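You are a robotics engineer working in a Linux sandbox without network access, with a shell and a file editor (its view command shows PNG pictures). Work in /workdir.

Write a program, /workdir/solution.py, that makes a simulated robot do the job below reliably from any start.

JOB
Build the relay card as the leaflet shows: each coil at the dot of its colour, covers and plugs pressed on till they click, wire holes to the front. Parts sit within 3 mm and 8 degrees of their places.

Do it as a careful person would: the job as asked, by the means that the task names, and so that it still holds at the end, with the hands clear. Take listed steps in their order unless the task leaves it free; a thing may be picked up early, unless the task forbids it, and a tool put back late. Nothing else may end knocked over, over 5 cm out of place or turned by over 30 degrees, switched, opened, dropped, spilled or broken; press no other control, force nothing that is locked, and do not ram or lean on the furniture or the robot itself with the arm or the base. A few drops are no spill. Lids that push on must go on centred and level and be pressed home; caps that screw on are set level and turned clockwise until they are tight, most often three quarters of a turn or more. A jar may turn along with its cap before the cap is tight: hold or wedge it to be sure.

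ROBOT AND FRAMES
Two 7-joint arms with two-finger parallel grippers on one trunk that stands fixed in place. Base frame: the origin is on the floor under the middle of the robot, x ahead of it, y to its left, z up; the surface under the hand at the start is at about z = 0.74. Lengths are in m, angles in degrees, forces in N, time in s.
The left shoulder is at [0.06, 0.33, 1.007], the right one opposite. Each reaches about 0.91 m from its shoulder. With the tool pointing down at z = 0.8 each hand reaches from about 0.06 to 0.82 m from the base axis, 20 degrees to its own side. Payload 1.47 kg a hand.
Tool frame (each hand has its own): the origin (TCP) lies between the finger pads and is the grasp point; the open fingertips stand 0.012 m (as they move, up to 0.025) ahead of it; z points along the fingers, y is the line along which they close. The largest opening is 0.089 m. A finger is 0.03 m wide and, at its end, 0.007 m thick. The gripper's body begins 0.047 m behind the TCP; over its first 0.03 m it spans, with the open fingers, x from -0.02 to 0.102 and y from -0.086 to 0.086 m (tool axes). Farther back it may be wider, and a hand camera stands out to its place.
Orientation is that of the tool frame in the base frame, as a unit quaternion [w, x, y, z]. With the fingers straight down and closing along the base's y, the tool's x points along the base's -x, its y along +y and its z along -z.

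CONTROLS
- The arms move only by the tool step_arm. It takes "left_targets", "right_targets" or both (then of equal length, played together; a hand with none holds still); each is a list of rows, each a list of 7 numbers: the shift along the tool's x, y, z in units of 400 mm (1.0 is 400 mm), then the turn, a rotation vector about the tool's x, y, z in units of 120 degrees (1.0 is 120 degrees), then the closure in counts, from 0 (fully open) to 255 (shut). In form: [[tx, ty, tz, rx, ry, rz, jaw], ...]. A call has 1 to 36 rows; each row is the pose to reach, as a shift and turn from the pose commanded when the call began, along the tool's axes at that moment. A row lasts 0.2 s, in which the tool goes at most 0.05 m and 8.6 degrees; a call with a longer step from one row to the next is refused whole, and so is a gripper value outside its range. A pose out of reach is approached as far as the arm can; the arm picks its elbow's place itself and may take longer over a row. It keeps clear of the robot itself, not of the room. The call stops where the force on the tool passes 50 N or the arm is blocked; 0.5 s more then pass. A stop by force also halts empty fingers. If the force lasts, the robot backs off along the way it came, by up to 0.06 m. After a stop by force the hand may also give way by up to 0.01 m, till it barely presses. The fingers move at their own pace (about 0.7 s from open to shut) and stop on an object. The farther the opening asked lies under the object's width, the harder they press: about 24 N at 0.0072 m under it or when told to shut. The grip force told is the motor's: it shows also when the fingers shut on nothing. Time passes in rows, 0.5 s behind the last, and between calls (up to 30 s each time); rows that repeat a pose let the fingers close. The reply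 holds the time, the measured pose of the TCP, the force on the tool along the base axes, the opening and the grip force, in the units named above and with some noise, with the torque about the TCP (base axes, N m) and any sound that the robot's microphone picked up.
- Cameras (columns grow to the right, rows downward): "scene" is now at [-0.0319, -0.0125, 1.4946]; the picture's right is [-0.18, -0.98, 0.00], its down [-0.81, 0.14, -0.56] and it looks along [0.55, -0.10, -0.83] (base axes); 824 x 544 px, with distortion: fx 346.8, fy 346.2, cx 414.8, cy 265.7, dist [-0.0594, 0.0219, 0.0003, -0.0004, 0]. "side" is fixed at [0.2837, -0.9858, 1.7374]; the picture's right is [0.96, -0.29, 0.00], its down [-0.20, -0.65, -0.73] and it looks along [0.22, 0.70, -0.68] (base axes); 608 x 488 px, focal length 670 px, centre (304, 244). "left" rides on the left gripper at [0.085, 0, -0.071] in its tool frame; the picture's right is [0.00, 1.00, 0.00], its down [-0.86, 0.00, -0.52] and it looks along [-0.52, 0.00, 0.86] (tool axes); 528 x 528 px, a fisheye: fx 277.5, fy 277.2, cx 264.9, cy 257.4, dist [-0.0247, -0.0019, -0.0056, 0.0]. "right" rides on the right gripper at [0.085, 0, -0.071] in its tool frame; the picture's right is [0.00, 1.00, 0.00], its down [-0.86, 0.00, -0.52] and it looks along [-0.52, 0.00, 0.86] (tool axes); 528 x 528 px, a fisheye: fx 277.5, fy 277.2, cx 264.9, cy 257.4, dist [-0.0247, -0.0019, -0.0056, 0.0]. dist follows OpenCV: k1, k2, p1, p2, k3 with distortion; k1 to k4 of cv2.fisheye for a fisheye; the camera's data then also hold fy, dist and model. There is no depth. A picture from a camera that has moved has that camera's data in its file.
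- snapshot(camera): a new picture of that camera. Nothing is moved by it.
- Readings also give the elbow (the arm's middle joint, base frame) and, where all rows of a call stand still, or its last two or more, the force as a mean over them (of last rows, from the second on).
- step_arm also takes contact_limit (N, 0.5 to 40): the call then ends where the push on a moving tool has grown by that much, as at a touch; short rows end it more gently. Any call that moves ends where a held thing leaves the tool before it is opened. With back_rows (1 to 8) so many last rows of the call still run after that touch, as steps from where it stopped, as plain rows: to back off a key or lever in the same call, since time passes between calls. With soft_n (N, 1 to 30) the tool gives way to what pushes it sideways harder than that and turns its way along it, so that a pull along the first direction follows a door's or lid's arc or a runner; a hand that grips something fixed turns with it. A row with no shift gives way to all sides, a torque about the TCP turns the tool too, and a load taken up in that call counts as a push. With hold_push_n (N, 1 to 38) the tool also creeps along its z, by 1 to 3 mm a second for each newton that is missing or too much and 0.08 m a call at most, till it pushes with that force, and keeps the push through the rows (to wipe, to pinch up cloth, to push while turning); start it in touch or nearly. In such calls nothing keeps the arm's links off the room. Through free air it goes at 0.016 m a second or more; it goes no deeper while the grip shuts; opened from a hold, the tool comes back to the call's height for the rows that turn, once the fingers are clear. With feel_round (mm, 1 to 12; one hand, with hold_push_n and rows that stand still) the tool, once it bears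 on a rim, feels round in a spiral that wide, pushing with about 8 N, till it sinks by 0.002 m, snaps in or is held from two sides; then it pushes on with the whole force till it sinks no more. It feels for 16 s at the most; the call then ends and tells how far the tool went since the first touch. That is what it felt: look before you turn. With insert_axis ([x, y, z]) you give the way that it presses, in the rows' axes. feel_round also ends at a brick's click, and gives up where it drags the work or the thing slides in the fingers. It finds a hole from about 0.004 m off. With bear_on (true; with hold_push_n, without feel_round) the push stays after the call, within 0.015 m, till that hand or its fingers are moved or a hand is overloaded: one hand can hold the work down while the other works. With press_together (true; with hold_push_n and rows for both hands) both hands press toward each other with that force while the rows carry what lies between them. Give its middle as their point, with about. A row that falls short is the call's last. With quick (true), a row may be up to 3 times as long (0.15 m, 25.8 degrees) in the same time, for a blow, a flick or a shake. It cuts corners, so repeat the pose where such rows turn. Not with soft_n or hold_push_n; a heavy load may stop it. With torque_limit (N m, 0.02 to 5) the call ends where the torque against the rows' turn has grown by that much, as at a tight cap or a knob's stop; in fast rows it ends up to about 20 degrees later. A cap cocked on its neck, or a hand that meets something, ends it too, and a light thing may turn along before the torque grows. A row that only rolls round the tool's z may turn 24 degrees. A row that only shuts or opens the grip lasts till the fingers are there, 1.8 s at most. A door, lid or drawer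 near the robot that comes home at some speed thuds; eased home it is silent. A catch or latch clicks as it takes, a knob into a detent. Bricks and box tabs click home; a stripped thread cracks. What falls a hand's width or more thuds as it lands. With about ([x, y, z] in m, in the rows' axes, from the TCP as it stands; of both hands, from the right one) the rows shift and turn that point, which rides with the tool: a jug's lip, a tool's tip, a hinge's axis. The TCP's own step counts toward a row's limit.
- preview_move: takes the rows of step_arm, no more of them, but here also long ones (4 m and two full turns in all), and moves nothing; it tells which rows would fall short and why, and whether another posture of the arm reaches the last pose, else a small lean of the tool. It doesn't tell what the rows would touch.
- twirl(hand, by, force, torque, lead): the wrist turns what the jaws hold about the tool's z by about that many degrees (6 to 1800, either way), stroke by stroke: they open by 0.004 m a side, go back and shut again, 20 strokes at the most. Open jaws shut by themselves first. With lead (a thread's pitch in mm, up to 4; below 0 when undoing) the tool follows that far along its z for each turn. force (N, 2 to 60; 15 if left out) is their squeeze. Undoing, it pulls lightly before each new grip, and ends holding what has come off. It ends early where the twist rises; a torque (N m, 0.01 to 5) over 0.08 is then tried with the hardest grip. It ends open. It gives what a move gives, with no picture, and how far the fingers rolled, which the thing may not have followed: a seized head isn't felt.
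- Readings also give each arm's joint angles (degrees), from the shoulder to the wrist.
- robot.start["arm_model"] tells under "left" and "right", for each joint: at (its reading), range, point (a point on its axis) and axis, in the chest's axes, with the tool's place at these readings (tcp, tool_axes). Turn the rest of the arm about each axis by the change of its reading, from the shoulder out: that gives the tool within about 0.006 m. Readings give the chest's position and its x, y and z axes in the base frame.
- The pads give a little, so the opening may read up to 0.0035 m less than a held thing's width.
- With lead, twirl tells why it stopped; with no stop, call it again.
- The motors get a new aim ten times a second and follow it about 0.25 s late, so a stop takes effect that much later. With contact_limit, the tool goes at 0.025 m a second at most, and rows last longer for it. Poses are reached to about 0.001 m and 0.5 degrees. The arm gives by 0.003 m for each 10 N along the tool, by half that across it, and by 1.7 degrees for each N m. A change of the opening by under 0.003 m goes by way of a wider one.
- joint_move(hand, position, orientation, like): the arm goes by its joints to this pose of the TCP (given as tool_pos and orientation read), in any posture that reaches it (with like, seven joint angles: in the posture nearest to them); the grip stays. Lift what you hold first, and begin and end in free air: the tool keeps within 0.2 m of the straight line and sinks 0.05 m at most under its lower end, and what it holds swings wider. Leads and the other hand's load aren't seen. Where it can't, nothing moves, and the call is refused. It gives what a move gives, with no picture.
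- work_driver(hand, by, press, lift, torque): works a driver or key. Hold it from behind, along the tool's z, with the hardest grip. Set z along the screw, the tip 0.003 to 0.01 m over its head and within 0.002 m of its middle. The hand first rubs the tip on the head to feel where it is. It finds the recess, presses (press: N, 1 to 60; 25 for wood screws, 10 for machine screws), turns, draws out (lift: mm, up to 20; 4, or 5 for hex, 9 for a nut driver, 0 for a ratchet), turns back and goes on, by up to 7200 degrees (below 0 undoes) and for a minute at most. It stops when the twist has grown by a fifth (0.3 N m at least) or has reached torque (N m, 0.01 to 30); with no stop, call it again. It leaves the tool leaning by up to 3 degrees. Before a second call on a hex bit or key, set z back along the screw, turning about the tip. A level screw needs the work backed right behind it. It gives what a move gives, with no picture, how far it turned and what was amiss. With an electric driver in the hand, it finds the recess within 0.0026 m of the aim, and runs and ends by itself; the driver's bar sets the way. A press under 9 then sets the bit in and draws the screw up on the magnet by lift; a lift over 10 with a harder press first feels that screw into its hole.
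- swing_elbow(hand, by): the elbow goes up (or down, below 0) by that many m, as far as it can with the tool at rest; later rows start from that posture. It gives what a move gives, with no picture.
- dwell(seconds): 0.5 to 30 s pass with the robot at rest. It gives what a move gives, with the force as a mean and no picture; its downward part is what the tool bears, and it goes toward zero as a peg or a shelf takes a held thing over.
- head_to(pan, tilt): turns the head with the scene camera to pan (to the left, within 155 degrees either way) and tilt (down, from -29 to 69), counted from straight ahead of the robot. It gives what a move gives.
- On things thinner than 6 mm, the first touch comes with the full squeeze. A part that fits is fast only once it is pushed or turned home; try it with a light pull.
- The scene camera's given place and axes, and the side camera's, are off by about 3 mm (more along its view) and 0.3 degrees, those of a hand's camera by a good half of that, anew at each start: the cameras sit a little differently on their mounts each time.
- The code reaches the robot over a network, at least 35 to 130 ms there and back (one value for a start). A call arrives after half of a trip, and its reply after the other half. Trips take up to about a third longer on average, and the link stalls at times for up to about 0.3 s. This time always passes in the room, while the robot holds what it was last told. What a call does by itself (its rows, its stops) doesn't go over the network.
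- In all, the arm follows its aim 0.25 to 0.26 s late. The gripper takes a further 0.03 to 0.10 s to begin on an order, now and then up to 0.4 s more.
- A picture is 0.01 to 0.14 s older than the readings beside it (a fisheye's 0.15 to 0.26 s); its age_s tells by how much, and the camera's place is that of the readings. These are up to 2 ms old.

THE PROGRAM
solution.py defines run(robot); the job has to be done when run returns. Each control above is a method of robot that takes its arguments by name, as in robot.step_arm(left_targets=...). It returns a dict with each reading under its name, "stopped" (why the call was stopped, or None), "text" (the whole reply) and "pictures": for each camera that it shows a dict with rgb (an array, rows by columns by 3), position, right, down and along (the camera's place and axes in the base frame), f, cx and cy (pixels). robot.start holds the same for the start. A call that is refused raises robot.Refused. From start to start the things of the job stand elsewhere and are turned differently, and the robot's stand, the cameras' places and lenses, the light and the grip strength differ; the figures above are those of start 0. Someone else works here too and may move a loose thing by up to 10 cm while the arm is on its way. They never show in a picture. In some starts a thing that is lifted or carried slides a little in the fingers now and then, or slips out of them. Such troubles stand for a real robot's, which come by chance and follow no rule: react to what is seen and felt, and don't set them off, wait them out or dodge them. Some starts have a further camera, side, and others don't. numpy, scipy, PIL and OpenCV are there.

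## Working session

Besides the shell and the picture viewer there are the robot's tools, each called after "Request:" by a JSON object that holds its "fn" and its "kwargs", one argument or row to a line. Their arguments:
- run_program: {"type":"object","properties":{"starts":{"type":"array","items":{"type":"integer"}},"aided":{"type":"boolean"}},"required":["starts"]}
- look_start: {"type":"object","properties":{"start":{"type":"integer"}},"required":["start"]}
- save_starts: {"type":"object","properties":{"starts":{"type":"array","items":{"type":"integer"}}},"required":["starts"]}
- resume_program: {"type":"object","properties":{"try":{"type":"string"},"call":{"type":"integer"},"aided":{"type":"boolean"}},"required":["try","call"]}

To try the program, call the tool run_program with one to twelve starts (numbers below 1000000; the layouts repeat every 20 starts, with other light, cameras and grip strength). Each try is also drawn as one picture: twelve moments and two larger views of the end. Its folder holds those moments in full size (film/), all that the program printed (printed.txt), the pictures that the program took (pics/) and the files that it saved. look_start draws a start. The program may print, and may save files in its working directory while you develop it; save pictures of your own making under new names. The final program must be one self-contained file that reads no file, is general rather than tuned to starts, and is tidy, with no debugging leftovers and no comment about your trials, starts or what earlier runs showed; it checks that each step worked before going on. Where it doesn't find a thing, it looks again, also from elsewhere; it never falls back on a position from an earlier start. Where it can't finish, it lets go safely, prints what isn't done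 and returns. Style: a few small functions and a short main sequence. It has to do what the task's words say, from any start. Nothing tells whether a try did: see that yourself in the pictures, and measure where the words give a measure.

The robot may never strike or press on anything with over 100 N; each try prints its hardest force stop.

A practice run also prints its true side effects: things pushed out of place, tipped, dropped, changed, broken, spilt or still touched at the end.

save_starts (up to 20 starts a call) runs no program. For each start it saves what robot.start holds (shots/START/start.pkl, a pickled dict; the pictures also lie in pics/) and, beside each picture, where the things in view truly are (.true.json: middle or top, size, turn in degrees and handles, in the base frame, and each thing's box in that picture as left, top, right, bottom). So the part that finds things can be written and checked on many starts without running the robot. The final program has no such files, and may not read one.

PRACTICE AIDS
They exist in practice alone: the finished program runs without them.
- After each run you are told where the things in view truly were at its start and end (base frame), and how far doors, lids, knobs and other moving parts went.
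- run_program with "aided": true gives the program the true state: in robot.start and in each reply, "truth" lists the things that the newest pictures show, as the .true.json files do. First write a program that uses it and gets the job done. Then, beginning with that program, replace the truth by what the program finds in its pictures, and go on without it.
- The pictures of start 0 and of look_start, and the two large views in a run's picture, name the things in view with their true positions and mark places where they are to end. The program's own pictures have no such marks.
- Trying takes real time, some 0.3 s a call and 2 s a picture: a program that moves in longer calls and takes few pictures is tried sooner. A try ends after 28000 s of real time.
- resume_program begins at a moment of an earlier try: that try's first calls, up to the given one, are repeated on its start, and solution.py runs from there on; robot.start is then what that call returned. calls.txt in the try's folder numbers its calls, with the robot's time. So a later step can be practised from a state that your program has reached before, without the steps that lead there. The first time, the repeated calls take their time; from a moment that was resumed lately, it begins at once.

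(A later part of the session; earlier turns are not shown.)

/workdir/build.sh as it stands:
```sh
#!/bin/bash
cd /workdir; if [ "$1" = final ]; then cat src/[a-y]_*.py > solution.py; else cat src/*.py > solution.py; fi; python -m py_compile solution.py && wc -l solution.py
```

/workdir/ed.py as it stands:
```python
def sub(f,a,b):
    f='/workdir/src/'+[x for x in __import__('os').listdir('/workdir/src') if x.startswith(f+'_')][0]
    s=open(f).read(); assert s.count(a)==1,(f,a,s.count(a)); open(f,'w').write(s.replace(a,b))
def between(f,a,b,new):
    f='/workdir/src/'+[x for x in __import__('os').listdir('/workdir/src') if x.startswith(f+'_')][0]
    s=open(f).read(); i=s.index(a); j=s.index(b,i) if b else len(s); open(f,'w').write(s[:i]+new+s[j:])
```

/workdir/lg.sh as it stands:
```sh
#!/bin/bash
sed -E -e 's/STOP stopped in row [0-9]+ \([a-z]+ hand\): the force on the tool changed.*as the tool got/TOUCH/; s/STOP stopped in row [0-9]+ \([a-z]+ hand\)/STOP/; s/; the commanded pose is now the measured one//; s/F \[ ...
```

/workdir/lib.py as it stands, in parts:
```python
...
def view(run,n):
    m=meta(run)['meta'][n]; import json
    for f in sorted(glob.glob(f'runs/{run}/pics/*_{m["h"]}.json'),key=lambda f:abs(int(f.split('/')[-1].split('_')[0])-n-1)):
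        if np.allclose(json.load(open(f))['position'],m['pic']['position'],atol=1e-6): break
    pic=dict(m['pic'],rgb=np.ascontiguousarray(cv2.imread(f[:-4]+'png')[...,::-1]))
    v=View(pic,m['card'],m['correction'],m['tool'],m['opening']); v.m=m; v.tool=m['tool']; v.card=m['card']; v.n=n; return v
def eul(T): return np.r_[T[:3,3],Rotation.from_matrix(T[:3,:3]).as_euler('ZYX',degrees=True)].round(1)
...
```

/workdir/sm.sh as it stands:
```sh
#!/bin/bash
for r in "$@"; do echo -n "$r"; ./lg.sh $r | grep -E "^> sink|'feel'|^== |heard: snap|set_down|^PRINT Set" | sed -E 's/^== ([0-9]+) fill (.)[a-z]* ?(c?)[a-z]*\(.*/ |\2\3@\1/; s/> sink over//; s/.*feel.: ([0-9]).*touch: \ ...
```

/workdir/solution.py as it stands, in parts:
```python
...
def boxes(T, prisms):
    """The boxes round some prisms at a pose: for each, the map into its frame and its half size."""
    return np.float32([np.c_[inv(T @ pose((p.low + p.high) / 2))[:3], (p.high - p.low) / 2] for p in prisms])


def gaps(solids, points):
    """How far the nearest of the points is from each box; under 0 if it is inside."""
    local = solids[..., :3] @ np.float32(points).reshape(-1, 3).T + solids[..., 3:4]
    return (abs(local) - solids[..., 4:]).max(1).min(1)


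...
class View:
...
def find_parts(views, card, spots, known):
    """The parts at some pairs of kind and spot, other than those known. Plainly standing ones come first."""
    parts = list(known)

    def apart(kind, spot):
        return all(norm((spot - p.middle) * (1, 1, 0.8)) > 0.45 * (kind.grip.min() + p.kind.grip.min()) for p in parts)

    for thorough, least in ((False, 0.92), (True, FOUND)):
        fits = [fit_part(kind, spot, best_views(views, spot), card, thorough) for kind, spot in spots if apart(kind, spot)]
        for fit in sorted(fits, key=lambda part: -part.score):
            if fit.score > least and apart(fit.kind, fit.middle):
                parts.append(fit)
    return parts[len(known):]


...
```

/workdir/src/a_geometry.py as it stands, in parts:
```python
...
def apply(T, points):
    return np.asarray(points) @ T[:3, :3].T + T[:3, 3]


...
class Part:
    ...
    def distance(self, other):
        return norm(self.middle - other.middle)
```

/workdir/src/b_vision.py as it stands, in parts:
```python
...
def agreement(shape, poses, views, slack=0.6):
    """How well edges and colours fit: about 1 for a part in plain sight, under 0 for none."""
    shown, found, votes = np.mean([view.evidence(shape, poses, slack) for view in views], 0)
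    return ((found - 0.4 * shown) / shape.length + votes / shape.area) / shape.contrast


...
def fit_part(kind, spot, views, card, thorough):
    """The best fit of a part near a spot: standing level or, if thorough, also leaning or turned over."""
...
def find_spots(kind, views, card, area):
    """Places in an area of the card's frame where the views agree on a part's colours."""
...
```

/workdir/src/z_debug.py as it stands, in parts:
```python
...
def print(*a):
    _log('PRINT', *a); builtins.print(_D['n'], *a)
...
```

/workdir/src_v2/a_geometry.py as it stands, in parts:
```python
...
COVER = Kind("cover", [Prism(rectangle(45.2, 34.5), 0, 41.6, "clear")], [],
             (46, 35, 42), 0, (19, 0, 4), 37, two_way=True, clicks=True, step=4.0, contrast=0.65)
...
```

View /workdir/v/cov1.png

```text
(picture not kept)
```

```bash
cd /workdir && cat > t_cov.py <<'E'
from lib import *
import lib
run='009_start24'; V=[view(run,n) for n in (574,577)]; card=V[0].card
sp=list(find_spots(COVER,V,card,[(-5,105),(-315,-205)]))+[apply(card,(50.4,-260.2,18))]
s0=lib.settle
def st(kind,T,views):
    r=s0(kind,T,views); print('     ',eul(inv(card)@T),'%.2f'%agreement(kind,T,views)[0],'->',eul(inv(card)@r.pose),'%.2f'%r.score); return r
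lib.settle=st
for s in sp:
    print(apply(inv(card),s)); f=fit_part(COVER,s,V,card,True); print('  =>',eul(inv(card)@f.pose),f.score)
E
python t_cov.py 2>&1 | grep -v Warn
```

```text
  fits = [settle(kind, T, views) for T in poses[np.argsort(-agreement(kind, poses, views))[:count]]]
[  43.  -253.     8.8]
      [  50.8 -259.8   -2.8   -0.5    0.     0. ] 1.02 -> [  51.  -259.8   -2.6    0.3    0.     0. ] 1.05
      [  51.  -259.1   -3.2  179.6    0.     0. ] 1.01 -> [  51.  -259.8   -2.6 -179.7   -0.    -0. ] 1.05
      [  51.  -259.8   -2.6    0.3    0.     0. ] 0.99 -> [  51.  -259.8   -2.6    0.3    0.     0. ] 1.05
      [  50.2 -259.4   37.8 -179.8    0.8 -180. ] 0.94 -> [  51.  -259.8   39.  -179.7   -0.   180. ] 1.02
      [  51.6 -259.4   35.5    3.2   14.2 -179.5] 0.76 -> [  52.1 -260.1   36.7    1.2   14.6 -178.6] 0.67
      [  51.1 -259.8   -2.6  179.7    0.2    0. ] 1.03 -> [  51.  -259.8   -2.6 -179.7   -0.    -0. ] 1.05
      [  51.  -259.8   39.    -0.3   -0.2  180. ] 1.03 -> [  51.  -259.8   39.     0.3    0.  -180. ] 1.02
      [  51.  -259.8   -2.6    0.3    0.     0. ] 0.99 -> [  51.  -259.8   -2.6    0.3    0.     0. ] 1.05
      [  51.7 -259.8   -3.    -0.2   -1.3   -1.4] 0.97 -> [  51.  -259.7   -2.6    0.2    0.     0. ] 1.05
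      [  50.7 -258.8   38.5  179.8    1.3 -178.6] 0.97 -> [  51.  -259.7   39.  -179.8   -0.   180. ] 1.02
  => [  51.  -259.7   -2.6    0.2    0.     0. ] 1.0530407590898687
[  49.  -215.     8.8]
      [  50.3 -228.4    0.1  178.3    0.     0. ] 0.28 -> [  50.4 -227.3   -0.6  179.5    0.     0. ] 0.31
      [  54.1 -222.8    0.3   88.     0.     0. ] 0.27 -> [  54.1 -223.4    0.8   89.2    0.    -0. ] 0.28
      [  30.6 -222.2   17.   -89.9   -0.4  -86.8] 0.34 -> [  30.  -221.4   18.1  -90.6   -0.   -90. ] 0.34
      [  72.4 -223.2   20.1  -91.4    0.6   93.4] 0.32 -> [  71.6 -221.9   18.1  -90.6   -0.    90. ] 0.33
      [  44.7 -222.1   -1.7   94.2   -1.4   15.6] 0.25 -> [  43.7 -221.4   -2.2   94.1   -2.    16.7] 0.28
  => [  30.  -221.4   18.1  -90.6   -0.   -90. ] 0.3358966074763663
[  -5.  -207.    26.8]
      [ -15.2 -193.2    8.1 -100.5    0.     0. ] 0.16 -> [ -16.5 -192.1    6.5  -98.2    0.     0. ] 0.22
      [ -16.6 -194.7    5.9  177.6    0.     0. ] 0.07 -> [ -20.9 -192.8    3.5  178.9    0.    -0. ] 0.24
      [  -5.2 -190.1   15.   -36.6  -63.4   38.5] 0.30 -> [  -5.8 -188.4   11.8  -37.4  -61.9   39. ] 0.28
      [ -20.9 -192.8    3.5  178.9    0.    -0. ] 0.18 -> [ -24.5 -191.1   -0.6  179.4   -0.    -0. ] 0.30
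      [ -13.8 -194.3   48.1   -4.5   17.7 -177.6] 0.16 -> [ -15.4 -193.3   43.8   -1.5   18.3 -178.3] 0.25
  => [ -24.5 -191.1   -0.6  179.4   -0.    -0. ] 0.30010483783220643
[  75.  -273.    49.3]
      [  54.6 -268.3   26.    88.6    0.     0. ] 0.39 -> [  54.2 -267.7   26.1   89.2   -0.    -0. ] 0.43
      [  52.7 -253.    26.4  -81.9    0.     0. ] 0.33 -> [  53.9 -253.7   26.7  -85.6   -0.     0. ] 0.41
      [  54.2 -267.7   26.1   89.2   -0.    -0. ] 0.37 -> [  54.2 -267.7   26.1   89.2   -0.    -0. ] 0.43
      [  85.3 -275.    52.7 -123.5   81.2   57. ] 0.28 -> [  85.1 -275.    52.1 -131.7   80.1   48.7] 0.27
      [  59.8 -247.9   47.8  109.3   80.5 -151.1] 0.21 -> [  57.8 -248.8   48.1  110.5   82.  -152.9] 0.28
      [  30.9 -259.7   30.3 -162.2  -88.5  -17.7] 0.73 -> [  31.5 -260.2   33.   179.2  -90.     0. ] 0.70
      [  72.5 -259.6   31.3   17.8   88.5 -162.3] 0.73 -> [  73.1 -260.8   33.   179.2   90.     0. ] 0.71
      [  72.8 -260.    32.9  130.8  -88.6 -130.7] 0.71 -> [  73.1 -260.8   33.    -0.8  -90.     0. ] 0.70
      [  31.2 -260.1   32.2  -49.2   88.6  -49.3] 0.71 -> [  31.5 -260.2   33.    -0.8   90.     0. ] 0.70
      [  48.4 -259.1   50.9  179.1    4.6 -179.3] 0.67 -> [  50.  -259.8   51.   177.    -0.  -180. ] 0.52
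  => [  73.1 -260.8   33.   179.2   90.     0. ] 0.7132142509380925
[   5.  -251.     8.8]
      [   6.3 -260.    -2.7  179.5    0.     0. ] 0.33 -> [   6.6 -259.9   -2.7  179.4    0.    -0. ] 0.39
      [   5.6 -259.8   -6.6   -0.3    0.     0. ] 0.30 -> [   6.2 -259.8   -6.9   -0.4    0.     0. ] 0.34
      [   6.6 -259.9   -2.7  179.4    0.    -0. ] 0.33 -> [   6.5 -259.9   -2.7  179.4    0.    -0. ] 0.39
      [  12.  -241.6  -28.9   -4.8    0.4   28.3] 0.30 -> [  12.4 -242.2  -29.1   -5.6   -1.3   27.1] 0.32
      [  20.4 -242.   -21.   175.    11.6  -29. ] 0.30 -> [  20.4 -242.4  -21.1  178.3   12.1  -28.6] 0.24
  => [   6.5 -259.9   -2.7  179.4    0.    -0. ] 0.3886131783309602
[  41.  -291.    49.3]
      [  49.  -273.    33.1  177.6    0.     0. ] 0.22 -> [  48.5 -272.4   32.2  179.8   -0.     0. ] 0.26
      [  49.1 -272.2   33.1   -3.3    0.     0. ] 0.20 -> [  48.5 -272.4   32.3   -0.3    0.    -0. ] 0.26
      [  54.9 -267.9   32.9  -88.3    2.6    2.8] 0.29 -> [  54.4 -269.3   33.3  -88.5   -0.     0. ] 0.21
      [  49.2 -260.8   32.8    2.    -2.3   18.3] 0.33 -> [  48.6 -260.4   32.6    1.9   -1.6   18.9] 0.33
      [  48.8 -250.5   52.3  178.9    3.4  -82.2] 0.28 -> [  48.  -250.4   52.9 -179.8    1.2  -82.6] 0.36
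  => [  48.  -250.4   52.9 -179.8    1.2  -82.6] 0.3585945972618676
[  50.4 -260.2   18. ]
      [  51.2 -259.6   -2.4  179.7    0.     0. ] 1.03 -> [  51.  -259.8   -2.6 -179.7   -0.    -0. ] 1.05
      [  51.1 -260.    -2.3  179.8    0.     0. ] 1.03 -> [  51.  -259.8   -2.6 -179.7   -0.    -0. ] 1.05
      [  51.1 -260.1   39.8 -180.     0.  -180. ] 1.03 -> [  51.  -259.8   39.  -179.7   -0.   180. ] 1.02
      [  51.  -260.2   39.7   -0.3    0.   180. ] 1.02 -> [  51.  -259.8   39.     0.3    0.  -180. ] 1.02
      [  51.5 -260.    -2.3  179.     0.9    0.5] 1.00 -> [  51.  -259.8   -2.6 -179.7   -0.    -0. ] 1.05
      [  50.9 -259.4   39.    -0.2   -0.5 -179.9] 1.02 -> [  51.  -259.8   39.     0.3    0.  -180. ] 1.02
      [  51.3 -259.3   -2.6   -0.2   -0.5    0.1] 1.02 -> [  51.  -259.8   -2.6    0.3    0.     0. ] 1.05
      [  51.  -259.8   -2.6 -179.7   -0.    -0. ] 0.99 -> [  51.  -259.8   -2.6 -179.7   -0.    -0. ] 1.05
      [  51.7 -259.8   -3.   179.8    1.3    1.4] 0.97 -> [  51.  -259.7   -2.6 -179.8   -0.    -0. ] 1.05
      [  50.7 -258.8   38.5  179.8    1.3 -178.6] 0.97 -> [  51.  -259.7   39.  -179.8   -0.   180. ] 1.02
  => [  51.  -259.7   -2.6 -179.8   -0.    -0. ] 1.0530327340933843
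```

```bash
cd /workdir && python - <<'E'
from ed import *
sub('b','''            if fit.score > least and apart(fit.kind, fit.middle):''','''            if fit.score > least and apart(fit.kind, fit.middle) and not any(map(fit.cuts_into, parts)):''')
sub('a','''        return norm(self.middle - other.middle)
''','''        return norm(self.middle - other.middle)

    def cuts_into(self, other):
        return gaps(boxes(other.pose, other.kind.prisms), apply(self.pose, self.kind.points)).min() < -4.5
''')
E
./build.sh && python -m pyflakes solution.py 2>/dev/null | head; cp -r src src_v3
```

```text
1274 solution.py
```

Request:
{"fn": "run_program", "kwargs": {
  "starts": [40,47,48,55,58,59]
}}

```text
start 40: the program ran to its end; ended at 1966 s after 1033 calls; force stops 0; side effects: none; picture: runs/010_start40/film.png
truly, at the start (base frame, m): white coil middle [0.595, 0.13, 0.758], turned -90.0 degrees; relay armature middle [0.638, 0.112, 0.755], turned 152.0 degrees; purple coil middle [0.595, 0.185, 0.758], turned -90.0 degrees; relay armature middle [0.329, 0.013, 0.746], turned 14.0 degrees; purple coil middle [0.54, 0.13, 0.758], turned -90.0 degrees; relay armature middle [0.673, 0.209, 0.746], turned -72.0 degrees; white coil middle [0.546, 0.202, 0.758], turned -117.0 degrees; relay armature middle [0.343, -0.273, 0.751], turned 113.0 degrees; clear relay cover middle [0.59, -0.26, 0.77], turned -90.0 degrees; green terminal plug middle [0.41, -0.13, 0.761], turned -90.0 degrees; clear relay cover middle [0.59, -0.33, 0.77], turned -90.0 degrees; green terminal plug middle [0.41, -0.18, 0.761], turned -90.0 degrees; clear relay cover middle [0.52, -0.242, 0.77], turned 36.0 degrees; green terminal plug middle [0.429, -0.226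, 0.761], turned 89.0 degrees; clear relay cover middle [0.51, -0.33, 0.77], turned -90.0 degrees; green terminal plug middle [0.411, -0.264, 0.761], turned 21.0 degrees
truly, at the end (base frame, m): white coil middle [0.553, 0.02, 0.769], turned -90.0 degrees; relay armature middle [0.56, 0.02, 0.787], turned -90.0 degrees; purple coil middle [0.554, -0.04, 0.769], turned -90.0 degrees; relay armature middle [0.56, -0.1, 0.787], turned -90.0 degrees; purple coil middle [0.554, -0.1, 0.769], turned 90.0 degrees; relay armature middle [0.56, -0.16, 0.787], turned -90.0 degrees; white coil middle [0.553, -0.16, 0.769], turned 90.0 degrees; relay armature middle [0.56, -0.04, 0.787], turned -92.0 degrees; clear relay cover middle [0.559, -0.16, 0.777], turned -90.0 degrees; green terminal plug middle [0.5, -0.1, 0.765], turned -90.0 degrees; clear relay cover middle [0.559, 0.02, 0.777], turned -90.0 degrees; green terminal plug middle [0.499, -0.16, 0.765], turned -90.0 degrees; clear relay cover middle [0.559, -0.1, 0.777], turned -90.0 degrees; green terminal plug middle [0.5, 0.02, 0.765], turned -90.0 degrees; clear relay cover middle [0.559, -0.04, 0.777], turned 90.0 degrees; green terminal plug middle [0.5, -0.04, 0.765], turned -90.0 degrees
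263 Setback: stopped (left hand): the held thing left the tool; the commanded pose is now the measured one.
359 Setback: the fingers didn't close on the armature.
444 Setback: the armature is no longer where it was.
513 Setback: no armature is in sight.
570 Setback: no armature is in sight.
675 Setback: the armature is no longer where it was.
1033 The card is built.

start 47: the program ran to its end; ended at 1277 s after 686 calls; force stops 0; side effects: none; picture: runs/010_start47/film.png
truly, at the start (base frame, m): white coil middle [0.495, 0.18, 0.758], turned -90.0 degrees; relay armature middle [0.314, 0.003, 0.755], turned -82.0 degrees; purple coil middle [0.495, 0.235, 0.758], turned -90.0 degrees; relay armature middle [0.273, 0.122, 0.755], turned 168.0 degrees; purple coil middle [0.44, 0.18, 0.758], turned -90.0 degrees; relay armature middle [0.281, 0.311, 0.746], turned -51.0 degrees; white coil middle [0.44, 0.235, 0.758], turned -90.0 degrees; relay armature middle [0.261, -0.112, 0.755], turned 135.0 degrees; clear relay cover middle [0.49, -0.21, 0.77], turned -90.0 degrees; green terminal plug middle [0.31, -0.08, 0.761], turned -90.0 degrees; clear relay cover middle [0.49, -0.28, 0.77], turned -90.0 degrees; green terminal plug middle [0.324, -0.103, 0.756], turned -162.0 degrees; clear relay cover middle [0.41, -0.21, 0.77], turned -90.0 degrees; green terminal plug middle [0.31, -0.18, 0.761], turned -90.0 degrees; clear relay cover middle [0.41, -0.28, 0.77], turned -90.0 degrees; green terminal plug middle [0.31, -0.23, 0.761], turned -90.0 degrees
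truly, at the end (base frame, m): white coil middle [0.454, -0.11, 0.769], turned 90.0 degrees; relay armature middle [0.46, -0.05, 0.787], turned -90.0 degrees; purple coil middle [0.454, 0.01, 0.769], turned 90.0 degrees; relay armature middle [0.46, 0.069, 0.787], turned -90.0 degrees; purple coil middle [0.454, -0.05, 0.769], turned 90.0 degrees; relay armature middle [0.46, -0.11, 0.787], turned -90.0 degrees; white coil middle [0.454, 0.07, 0.769], turned -90.0 degrees; relay armature middle [0.46, 0.01, 0.787], turned -90.0 degrees; clear relay cover middle [0.459, -0.11, 0.777], turned 90.0 degrees; green terminal plug middle [0.4, 0.07, 0.765], turned -90.0 degrees; clear relay cover middle [0.459, 0.07, 0.777], turned -90.0 degrees; green terminal plug middle [0.4, -0.11, 0.765], turned -90.0 degrees; clear relay cover middle [0.459, 0.01, 0.777], turned -90.0 degrees; green terminal plug middle [0.4, 0.01, 0.765], turned -90.0 degrees; clear relay cover middle [0.459, -0.05, 0.777], turned 90.0 degrees; green terminal plug middle [0.4, -0.05, 0.765], turned -90.0 degrees
181 Setback: the armature is no longer where it was.
345 Setback: no armature is in sight.
622 Setback: stopped (left hand): the held thing left the tool; the commanded pose is now the measured one.
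686 The card is built.

start 48: the program ran to its end; ended at 1323 s after 671 calls; force stops 0; side effects: none; picture: runs/010_start48/film.png
truly, at the start (base frame, m): white coil middle [0.495, 0.08, 0.758], turned -90.0 degrees; relay armature middle [0.352, -0.019, 0.76], turned -127.0 degrees; purple coil middle [0.495, 0.135, 0.758], turned -90.0 degrees; relay armature middle [0.442, 0.18, 0.755], turned 57.0 degrees; purple coil middle [0.454, 0.092, 0.758], turned -81.0 degrees; relay armature middle [0.373, 0.192, 0.752], turned 139.0 degrees; white coil middle [0.44, 0.135, 0.758], turned -90.0 degrees; relay armature middle [0.294, 0.047, 0.755], turned 28.0 degrees; clear relay cover middle [0.49, -0.31, 0.77], turned -90.0 degrees; green terminal plug middle [0.313, -0.162, 0.761], turned 33.0 degrees; clear relay cover middle [0.49, -0.38, 0.77], turned -90.0 degrees; green terminal plug middle [0.338, -0.223, 0.756], turned -90.0 degrees; clear relay cover middle [0.41, -0.31, 0.77], turned -90.0 degrees; green terminal plug middle [0.31, -0.28, 0.761], turned -90.0 degrees; clear relay cover middle [0.41, -0.38, 0.77], turned -90.0 degrees; green terminal plug middle [0.31, -0.33, 0.761], turned -90.0 degrees
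truly, at the end (base frame, m): white coil middle [0.454, -0.03, 0.769], turned 90.0 degrees; relay armature middle [0.46, -0.09, 0.787], turned -90.0 degrees; purple coil middle [0.454, -0.149, 0.769], turned -90.0 degrees; relay armature middle [0.46, -0.149, 0.787], turned -90.0 degrees; purple coil middle [0.454, -0.089, 0.769], turned 90.0 degrees; relay armature middle [0.46, -0.21, 0.787], turned -90.0 degrees; white coil middle [0.454, -0.209, 0.769], turned -90.0 degrees; relay armature middle [0.46, -0.03, 0.787], turned -89.0 degrees; clear relay cover middle [0.459, -0.209, 0.777], turned -90.0 degrees; green terminal plug middle [0.399, -0.15, 0.765], turned -90.0 degrees; clear relay cover middle [0.459, -0.029, 0.777], turned -90.0 degrees; green terminal plug middle [0.4, -0.209, 0.765], turned -90.0 degrees; clear relay cover middle [0.459, -0.149, 0.777], turned 90.0 degrees; green terminal plug middle [0.4, -0.029, 0.765], turned -90.0 degrees; clear relay cover middle [0.459, -0.089, 0.777], turned -90.0 degrees; green terminal plug middle [0.399, -0.089, 0.765], turned -90.0 degrees
414 Setback: stopped (right hand): the held thing left the tool; the commanded pose is now the measured one.
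578 Setback: stopped in row 1 (right hand): the held thing left the tool; the commanded pose is now the measured one.
671 The card is built.

start 55: the program ran to its end; ended at 911 s after 503 calls; force stops 0; side effects: none; picture: runs/010_start55/film.png
truly, at the start (base frame, m): white coil middle [0.545, 0.18, 0.758], turned -90.0 degrees; relay armature middle [0.306, 0.238, 0.754], turned -62.0 degrees; purple coil middle [0.545, 0.235, 0.758], turned -90.0 degrees; relay armature middle [0.358, 0.066, 0.761], turned 109.0 degrees; purple coil middle [0.49, 0.18, 0.758], turned -90.0 degrees; relay armature middle [0.276, 0.101, 0.746], turned -93.0 degrees; white coil middle [0.493, 0.253, 0.758], turned -7.0 degrees; relay armature middle [0.544, 0.332, 0.746], turned 170.0 degrees; clear relay cover middle [0.54, -0.21, 0.77], turned -90.0 degrees; green terminal plug middle [0.36, -0.08, 0.761], turned -90.0 degrees; clear relay cover middle [0.54, -0.28, 0.77], turned -90.0 degrees; green terminal plug middle [0.354, -0.148, 0.761], turned 76.0 degrees; clear relay cover middle [0.46, -0.21, 0.77], turned -90.0 degrees; green terminal plug middle [0.36, -0.18, 0.761], turned -90.0 degrees; clear relay cover middle [0.449, -0.293, 0.77], turned -47.0 degrees; green terminal plug middle [0.36, -0.23, 0.761], turned -90.0 degrees
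truly, at the end (base frame, m): white coil middle [0.504, 0.071, 0.769], turned -90.0 degrees; relay armature middle [0.51, -0.05, 0.787], turned -90.0 degrees; purple coil middle [0.504, 0.011, 0.769], turned 89.0 degrees; relay armature middle [0.51, -0.109, 0.787], turned -90.0 degrees; purple coil middle [0.504, -0.049, 0.769], turned -90.0 degrees; relay armature middle [0.51, 0.07, 0.787], turned -90.0 degrees; white coil middle [0.504, -0.109, 0.769], turned 90.0 degrees; relay armature middle [0.51, 0.011, 0.787], turned -90.0 degrees; clear relay cover middle [0.509, -0.109, 0.777], turned 90.0 degrees; green terminal plug middle [0.45, -0.109, 0.765], turned -90.0 degrees; clear relay cover middle [0.509, 0.071, 0.777], turned -90.0 degrees; green terminal plug middle [0.45, 0.07, 0.765], turned -90.0 degrees; clear relay cover middle [0.509, 0.011, 0.777], turned 90.0 degrees; green terminal plug middle [0.45, 0.01, 0.765], turned -90.0 degrees; clear relay cover middle [0.509, -0.049, 0.777], turned -90.0 degrees; green terminal plug middle [0.45, -0.05, 0.765], turned -90.0 degrees
252 Setback: the armature is no longer where it was.
503 The card is built.

start 58: the program ran to its end; ended at 964 s after 530 calls; force stops 0; side effects: none; picture: runs/010_start58/film.png
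truly, at the start (base frame, m): white coil middle [0.495, 0.28, 0.758], turned -90.0 degrees; relay armature middle [0.251, 0.334, 0.753], turned 105.0 degrees; purple coil middle [0.495, 0.335, 0.758], turned -90.0 degrees; relay armature middle [0.285, 0.291, 0.755], turned 85.0 degrees; purple coil middle [0.44, 0.28, 0.758], turned -90.0 degrees; relay armature middle [0.356, -0.025, 0.755], turned 21.0 degrees; white coil middle [0.44, 0.335, 0.758], turned -90.0 degrees; relay armature middle [0.312, 0.095, 0.755], turned -20.0 degrees; clear relay cover middle [0.474, -0.101, 0.77], turned 0.0 degrees; green terminal plug middle [0.31, 0.02, 0.761], turned -90.0 degrees; clear relay cover middle [0.49, -0.18, 0.77], turned -90.0 degrees; green terminal plug middle [0.31, -0.03, 0.761], turned -90.0 degrees; clear relay cover middle [0.41, -0.11, 0.77], turned -90.0 degrees; green terminal plug middle [0.299, -0.063, 0.761], turned 114.0 degrees; clear relay cover middle [0.41, -0.18, 0.77], turned -90.0 degrees; green terminal plug middle [0.31, -0.13, 0.761], turned -90.0 degrees
truly, at the end (base frame, m): white coil middle [0.454, -0.01, 0.769], turned -90.0 degrees; relay armature middle [0.46, -0.01, 0.787], turned -89.0 degrees; purple coil middle [0.454, 0.11, 0.769], turned 90.0 degrees; relay armature middle [0.46, 0.05, 0.787], turned -90.0 degrees; purple coil middle [0.454, 0.05, 0.769], turned -90.0 degrees; relay armature middle [0.46, 0.11, 0.787], turned -90.0 degrees; white coil middle [0.454, 0.17, 0.769], turned 90.0 degrees; relay armature middle [0.461, 0.17, 0.787], turned -90.0 degrees; clear relay cover middle [0.459, 0.05, 0.777], turned 90.0 degrees; green terminal plug middle [0.4, 0.05, 0.765], turned -90.0 degrees; clear relay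 cover middle [0.459, 0.11, 0.777], turned 90.0 degrees; green terminal plug middle [0.4, 0.169, 0.765], turned -90.0 degrees; clear relay cover middle [0.459, 0.17, 0.777], turned 90.0 degrees; green terminal plug middle [0.4, 0.11, 0.765], turned -90.0 degrees; clear relay cover middle [0.459, -0.01, 0.777], turned 90.0 degrees; green terminal plug middle [0.4, -0.011, 0.765], turned -90.0 degrees
323 Setback: something is in the way to the cover.
530 The card is built.

start 59: the program ran to its end; ended at 952 s after 509 calls; force stops 0; side effects: none; picture: runs/010_start59/film.png
truly, at the start (base frame, m): white coil middle [0.595, 0.08, 0.758], turned -90.0 degrees; relay armature middle [0.483, 0.097, 0.755], turned -95.0 degrees; purple coil middle [0.595, 0.135, 0.758], turned -90.0 degrees; relay armature middle [0.64, -0.177, 0.755], turned -159.0 degrees; purple coil middle [0.54, 0.08, 0.758], turned -90.0 degrees; relay armature middle [0.553, 0.199, 0.75], turned 27.0 degrees; white coil middle [0.54, 0.135, 0.758], turned -90.0 degrees; relay armature middle [0.434, -0.105, 0.755], turned 6.0 degrees; clear relay cover middle [0.59, -0.31, 0.77], turned -90.0 degrees; green terminal plug middle [0.41, -0.18, 0.761], turned -90.0 degrees; clear relay cover middle [0.574, -0.382, 0.77], turned 9.0 degrees; green terminal plug middle [0.41, -0.23, 0.761], turned -90.0 degrees; clear relay cover middle [0.51, -0.31, 0.77], turned -90.0 degrees; green terminal plug middle [0.41, -0.28, 0.761], turned -90.0 degrees; clear relay cover middle [0.51, -0.38, 0.77], turned -90.0 degrees; green terminal plug middle [0.428, -0.314, 0.761], turned -99.0 degrees
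truly, at the end (base frame, m): white coil middle [0.554, -0.03, 0.769], turned 90.0 degrees; relay armature middle [0.56, -0.091, 0.787], turned -90.0 degrees; purple coil middle [0.554, -0.15, 0.769], turned 90.0 degrees; relay armature middle [0.56, -0.21, 0.787], turned -90.0 degrees; purple coil middle [0.554, -0.09, 0.769], turned -90.0 degrees; relay armature middle [0.56, -0.151, 0.787], turned -89.0 degrees; white coil middle [0.554, -0.21, 0.769], turned -90.0 degrees; relay armature middle [0.56, -0.03, 0.787], turned -90.0 degrees; clear relay cover middle [0.559, -0.21, 0.777], turned 90.0 degrees; green terminal plug middle [0.5, -0.15, 0.765], turned -90.0 degrees; clear relay cover middle [0.559, -0.03, 0.777], turned 90.0 degrees; green terminal plug middle [0.5, -0.091, 0.765], turned -90.0 degrees; clear relay cover middle [0.559, -0.15, 0.777], turned 90.0 degrees; green terminal plug middle [0.5, -0.03, 0.765], turned -90.0 degrees; clear relay cover middle [0.559, -0.09, 0.777], turned -90.0 degrees; green terminal plug middle [0.5, -0.211, 0.765], turned -90.0 degrees
509 The card is built.
```

View /workdir/runs/010_start40/film.png

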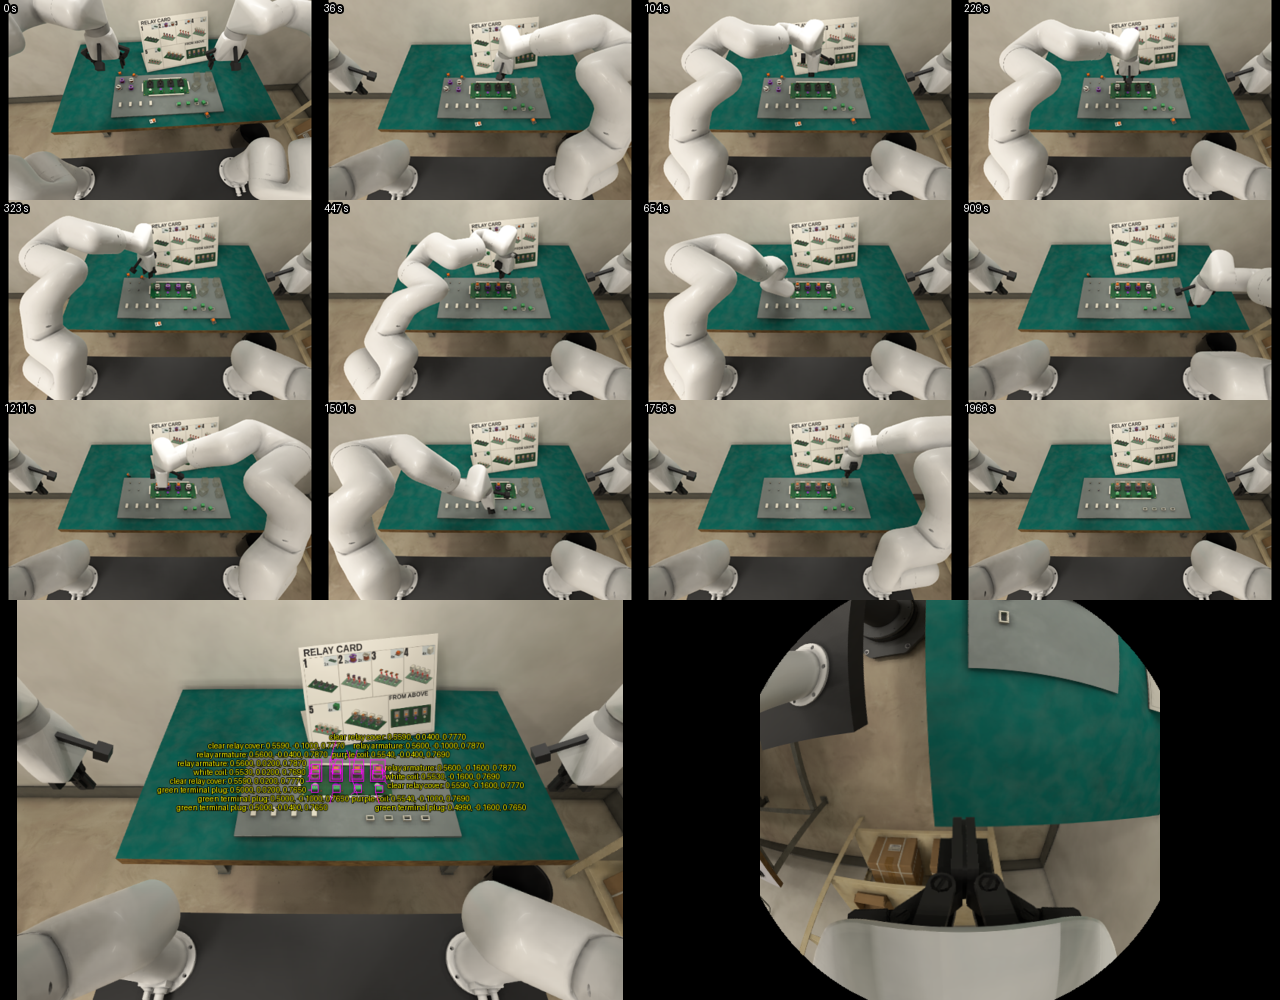

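```bash
cd /workdir; ./sm.sh $(ls runs | grep ^010) | cut -c1-900; ./lg.sh 010_start40 | sed -n '/^ 25[5-9] /,/^ 760 /p' | grep -vE "^ [0-9]+ |shows.*True" | cut -c1-230 | head -70
```

```text
010_start40 |wc@70 -0.9 |pc@92 -0.4 |pc@114 20.1 F3[-2.6,0.2,-0.0206] |wc@137 -0.6 |a@159 0.1 |a@183 0.6 |a@207 0.0 |a@243 !!stopped (left hand): the held thing left the tool. |a@332 !!the fingers didn't close on the armature. |a@430 !!the armature is no longer where it was. |a@513 !!no armature is in sight. |a@570 !!no armature is in sight. |a@639 4.7 DOWN !!the armature is no longer where it was. |a@750 3.2 DOWN 3.3 DOWN -0.3 |c@843 * -0.1 |c@873 * 0.4 |c@895 * -0.2 |c@917 * 0.1 |p@939 4.8 F3[-0.8,-1.3,-5.8]* |p@962 6.7 F3[-1.1,-1.3,-5.5]* |p@985 4.8 F3[-0.3,-1.4,-5.8]* |p@1008 4.3 F3[-2.2,0.5,-4.9]*
real 3023.6092014312744 cpu 754.505717366
010_start47 |wc@70 16.8 F3[-0.001,-0.4,0.1] |pc@99 1.2 |pc@121 -1.3 |wc@143 -1.0 |a@165 !!the armature is no longer where it was. |a@251 6.8 F3[-2.6,-0.4,-7.8] |a@283 0.2 |a@308 1.3 |a@345 !!no armature is in sight. |a@370 8.9 F3[-0.7,-0.5,-0.7] |c@405 * 0.3 |c@441 * -0.3 |c@463 * 0.8 |c@485 * 0.5 |p@507 6.2 F3[-0.8,0.0,-5.4]* |p@530 7.8 F3[-1.1,-2.2,-0.006]* |p@553 6.0 F3[-1.4,-0.7,-5.9]* |p@576 4.3 DOWN !!stopped (left hand): the held thing left the tool. |p@661 5.7 F3[0.5,-1.3,-5.7]*
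real 2104.378413915634 cpu 386.034727034
010_start48 |wc@70 -0.3 |pc@98 17.7 F3[-0.8,0.5,0.1] |pc@121 19.9 F3[-0.7,0.5,-0.4] |wc@144 3.6 |a@166 -0.4 |a@195 0.0 |a@225 8.3 F3[-0.4,0.5,0.1] |a@256 8.0 F3[0.8,-0.4,0.0] |c@286 * -0.1 |c@316 * 0.1 |c@344 * 0.4 |c@372 * -0.1 |p@394 !!stopped (right hand): the held thing left the tool. |p@433 4.7 F3[-0.7,0.2,-5.2]* |p@456 4.6 F3[-0.002,0.3,-0.005]* |p@479 4.3 DOWN 5.3 DOWN 3.8 F3[-1.8,0.7,-5.3]* |p@554 !!stopped in row 1 (right hand): the held thing left the tool. |p@597 3.5 DOWN 3.7 DOWN 4.8 F3[-0.1,0.9,-5.7]*
real 2100.5225038528442 cpu 371.250937391
010_start55 |wc@70 -0.4 |pc@92 -0.2 |pc@114 -0.4 |wc@136 17.4 F3[-0.3,0.7,-0.1] |a@159 0.6 |a@181 1.6 |a@203 0.2 |a@238 !!the armature is no longer where it was. |a@283 0.1 |c@312 * -0.1 |c@342 * -0.2 |c@364 * 0.2 |c@386 * 0.3 |p@408 5.0 F3[-0.2,-1.9,-5.2]* |p@431 5.3 F3[-0.3,-1.7,-6.2]* |p@454 5.4 F3[-0.4,-1.4,-5.8]* |p@477 4.7 F3[-0.3,0.2,-3.8] * -1.1
real 1566.200834274292 cpu 239.230810193
010_start58 |wc@70 0.7 |pc@92 -0.3 |pc@116 21.1 F3[-0.6,-0.4,-0.3] |wc@145 -0.0 |a@180 8.0 F3[0.3,1.2,0.0] |a@204 9.0 F3[-0.5,-1.5,0.0] |a@230 3.4 |a@261 4.6 DOWN 3.1 |c@306 !!something is in the way to the cover. |c@348 * 0.5 |c@370 * 0.0 |c@392 * -0.7 |c@414 * 0.2 |p@436 4.8 F3[-0.1,-1.2,-5.7]* |p@459 4.5 F3[-0.3,-1.1,-6.4]* |p@482 5.2 F3[-0.4,-1.3,-0.006]* |p@505 5.5 F3[-0.3,-1.5,-0.006]*
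real 1755.0335717201233 cpu 286.215615064
010_start59 |wc@67 19.2 F3[-0.003,-0.4,-0.0206] |pc@90 -1.3 |pc@112 -1.3 |wc@134 -0.9 |a@157 6.3 F3[-1.6,0.2,0.1] |a@181 -1.2 |a@218 -0.9 |a@257 3.6 DOWN -0.8 |c@319 4.0 F3[-2.9,0.2,-3.9]* |c@342 * 0.0 |c@370 4.3 F3[-2.4,-0.7,-3.7]* |c@393 * 0.3 |p@415 7.1 F3[-3.1,-0.7,-7.7]* |p@438 3.9 F3[-1.4,-2.2,-0.005]* |p@461 5.0 F3[-1.8,-1.2,-5.8]* |p@484 4.5 F3[-1.5,-2.1,-5.5]*
real 1631.2102580070496 cpu 240.483569222
> pick -> (0.2 0 -28.5|0.0 0.1 0) cpu0.5
PRINT Setback: stopped (left hand): the held thing left the tool.
> shows [v264] armature (13.6 88.8 26.0|1.4 0 0.0) 0.54 -0.49 False
> update [v279 v282 v285 v288 v291 v294] [armature(87.3 274.8 8.4|-51.5 0.5 115.3)0.78] n 16 cpu18.5
> update [v299 v302 v305 v308 v311 v314] [cover(49.9 -260.4 -2.4|-0.2 0 0)1.10 plug(-111.1 -156.1 -3.7|178.6 0 0)1.07 cover(-30.0 -260.6 -3.3|-179.4 0 0)1.03 cover(-20.1 -171.8 -3.0|-53.4 0 0)0.96 cover(50.2 -190.1 -3.6|179.9 0 0)
> update [v317 v320] [] n 16 cpu4.6
> update [v323 v326] [] n 16 cpu2.4
> update [v329 v332] [] n 16 cpu4.0
== 332 fill armature(14.3 -90.0 28.5|0 0 0.0)1.00
> plan_move -> [armature(87.3 274.8 8.4|-51.5 0.5 115.3)0.78 left G[29.4 (5.8 26.2 17.1|-90.0 -60.0 0) w31.0 o43] (-135.0 13.3 1.6|0.0 0 25.0) False] cpu1.8
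> update [v337 v340] [] n 15 cpu0.4
> update [v343 v346] [armature(86.7 274.0 9.5|-146.5 -62.1 -175.9)0.69] n 16 cpu1.9
> plan_move -> [armature(86.7 274.0 9.5|-146.5 -62.1 -175.9)0.69 left G[29.4 (26.5 0 17.3|180.0 -60.0 0) w21.6 o34] (-132.7 12.3 1.1|45.0 -25.0 0) False] cpu1.4
PRINT Setback: the fingers didn't close on the armature.
> shows [v365 v368] armature (14.8 -31.0 27.1|0.6 0 0) 0.78 0.03 False
> update [v377 v380 v383 v386 v389 v392] [armature(130.4 272.2 -2.0|-153.2 2.2 110.7)0.59] n 16 cpu12.1
> update [v397 v400 v403 v406 v409 v412] [cover(-20.0 -171.8 -2.8|126.6 0 0)1.11 cover(49.8 -259.8 -2.5|-0.3 0 0)1.03 cover(-30.1 -259.9 -3.2|-0.3 0 0)1.03 plug(-111.1 -156.0 -3.7|-179.3 0 0.0)1.01 plug(-129.1 -193.7 -3.4|109.7 0 
> update [v415 v418] [] n 16 cpu11.7
> update [v421 v424] [] n 16 cpu11.6
> update [v427 v430] [] n 16 cpu8.2
== 430 fill armature(14.3 -90.0 28.5|0 0 0.0)1.00
> plan_move -> [armature(130.4 272.2 -2.0|-153.2 2.2 110.7)0.59 left G[63.5 (5.8 29.9 -0.3|-90.0 75.0 -180.0) w31.0 o43] (-135.0 17.8 7.8|0.0 0 90.0) False] cpu4.0
> update [v435 v438] [] n 15 cpu4.2
> update [v441 v444] [] n 15 cpu0.7
PRINT Setback: the armature is no longer where it was.
> shows [v445] armature (18.4 91.9 30.2|0.6 -9.6 -0.2) 0.59 -0.10 False
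> shows [v448 v451] armature (13.8 -30.8 27.9|0.3 0 0) 0.57 -0.12 False
> update [v460 v463 v466 v469 v472 v475] [] n 15 cpu20.7
> update [v480 v483 v486 v489 v492 v495] [cover(-30.1 -260.1 -2.8|179.6 0 0.0)1.21 cover(49.4 -259.9 -2.2|-179.7 0 0)1.16 plug(-111.1 -156.1 -3.8|178.7 0 0.0)1.01 plug(-130.2 -60.0 -3.3|0.0 0 0)0.97 cover(49.7 -190.0 -2.6|179.8 0 
> update [v498 v501] [] n 15 cpu11.0
> update [v504 v507] [] n 15 cpu5.9
> update [v510 v513] [] n 15 cpu4.2
== 513 fill armature(14.3 -90.0 28.5|0 0 0.0)1.00
PRINT Setback: no armature is in sight.
> update [v517 v520 v523 v526 v529 v532] [cover(49.5 -260.4 -2.3|-179.9 0 0)1.13 plug(-111.1 -156.2 -3.7|178.3 0 0.0)1.06 cover(-30.1 -260.5 -3.0|-0.4 0 0)1.02 cover(-20.1 -172.0 -2.9|126.6 0 0)1.00 cover(50.1 -190.4 -3.4|179.9 0 
> update [v537 v540 v543 v546 v549 v552] [] n 15 cpu21.3
> update [v555 v558] [] n 15 cpu3.5
> update [v561 v564] [] n 15 cpu6.2
> update [v567 v570] [] n 15 cpu6.2
== 570 fill armature(14.3 -90.0 28.5|0 0 0.0)1.00
PRINT Setback: no armature is in sight.
> update [v586 v589 v592 v595 v598 v601] [armature(130.4 272.2 -2.2|-153.2 1.9 111.0)0.60] n 16 cpu12.0
> update [v606 v609 v612 v615 v618 v621] [cover(-20.1 -171.9 -2.6|126.6 0 0)1.10 cover(-30.2 -260.0 -3.0|179.9 0 0.0)1.02 cover(49.6 -259.8 -2.2|179.5 0 0.0)1.00 plug(-111.2 -156.2 -3.6|-179.0 0 0)0.99 plug(-130.2 -60.1 -3.4|0.2 0
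> update [v624 v627] [] n 16 cpu2.5
> update [v630 v633] [] n 16 cpu4.3
> update [v636 v639] [] n 16 cpu4.0
== 639 fill armature(14.3 -90.0 28.5|0 0 0.0)1.00
> plan_move -> [armature(130.4 272.2 -2.2|-153.2 1.9 111.0)0.60 left G[63.5 (5.8 29.9 -0.3|-90.0 75.0 -180.0) w31.0 o43] (-135.0 17.8 7.8|0.0 0 90.0) False] cpu3.1
> update [v644 v647] [armature(129.7 271.1 -0.9|-154.3 0.1 111.3)0.73] n 16 cpu4.9
> plan_move -> [armature(129.7 271.1 -0.9|-154.3 0.1 111.3)0.73 left G[30.9 (5.8 25.2 -4.2|-90.0 75.0 -180.0) w31.0 o43] (-135.0 17.8 7.8|0.0 0 90.0) False] cpu3.4
> pick -> (2.6 5.8 -25.9|-90.0 0 105.1) cpu0.4
> sink over 4.7
> set_down -> None cpu0.0
> plan_move -> [armature(-135.0 17.8 7.8|0.0 0 90.0)1.00 left G[4.8 (5.8 19.4 20.1|-90.0 -45.0 0) w31.0 o43] (-135.0 13.3 1.6|0.0 0 25.0) False] cpu2.7
> update [v666 v669] [plug(-129.1 -60.3 -3.3|-0.5 0 0)0.85] n 15 cpu2.6
> update [v672 v675] [] n 15 cpu0.6
PRINT Setback: the armature is no longer where it was.
> update [v697 v700 v703 v706 v709 v712] [] n 15 cpu23.3
> update [v717 v720 v723 v726 v729 v732] [cover(49.3 -259.6 -1.9|-179.5 0 0.0)1.22 cover(-30.1 -259.8 -2.2|-179.9 0 0.0)1.18 plug(-111.1 -156.1 -3.2|178.6 0 0.0)1.02 plug(-130.1 -60.0 -2.8|0.6 0 0)0.97 plug(-130.2 -110.1 -3.0|-0.4
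> update [v735 v738] [] n 16 cpu5.3
> update [v741 v744] [] n 16 cpu4.3
> update [v747 v750] [] n 16 cpu4.4
== 750 fill armature(14.3 -90.0 28.5|0 0 0.0)1.00
> plan_move -> [armature(-135.2 14.2 7.8|-0.5 0.4 111.3)0.62 right G[29.4 (5.8 26.2 17.1|-90.0 -60.0 0) w31.0 o43] (-135.0 13.3 1.6|0.0 0 25.0) False] cpu2.5
> update [v753 v756] [armature(-135.2 14.4 8.0|-0.4 0.1 112.4)0.71] n 16 cpu4.6
> plan_move -> [armature(-135.2 14.4 8.0|-0.4 0.1 112.4)0.71 left G[3.5 (5.8 20.2 2.3|-90.0 75.0 -180.0) w31.0 o43] (-135.0 17.8 7.8|0.0 0 90.0) False] cpu4.8
```

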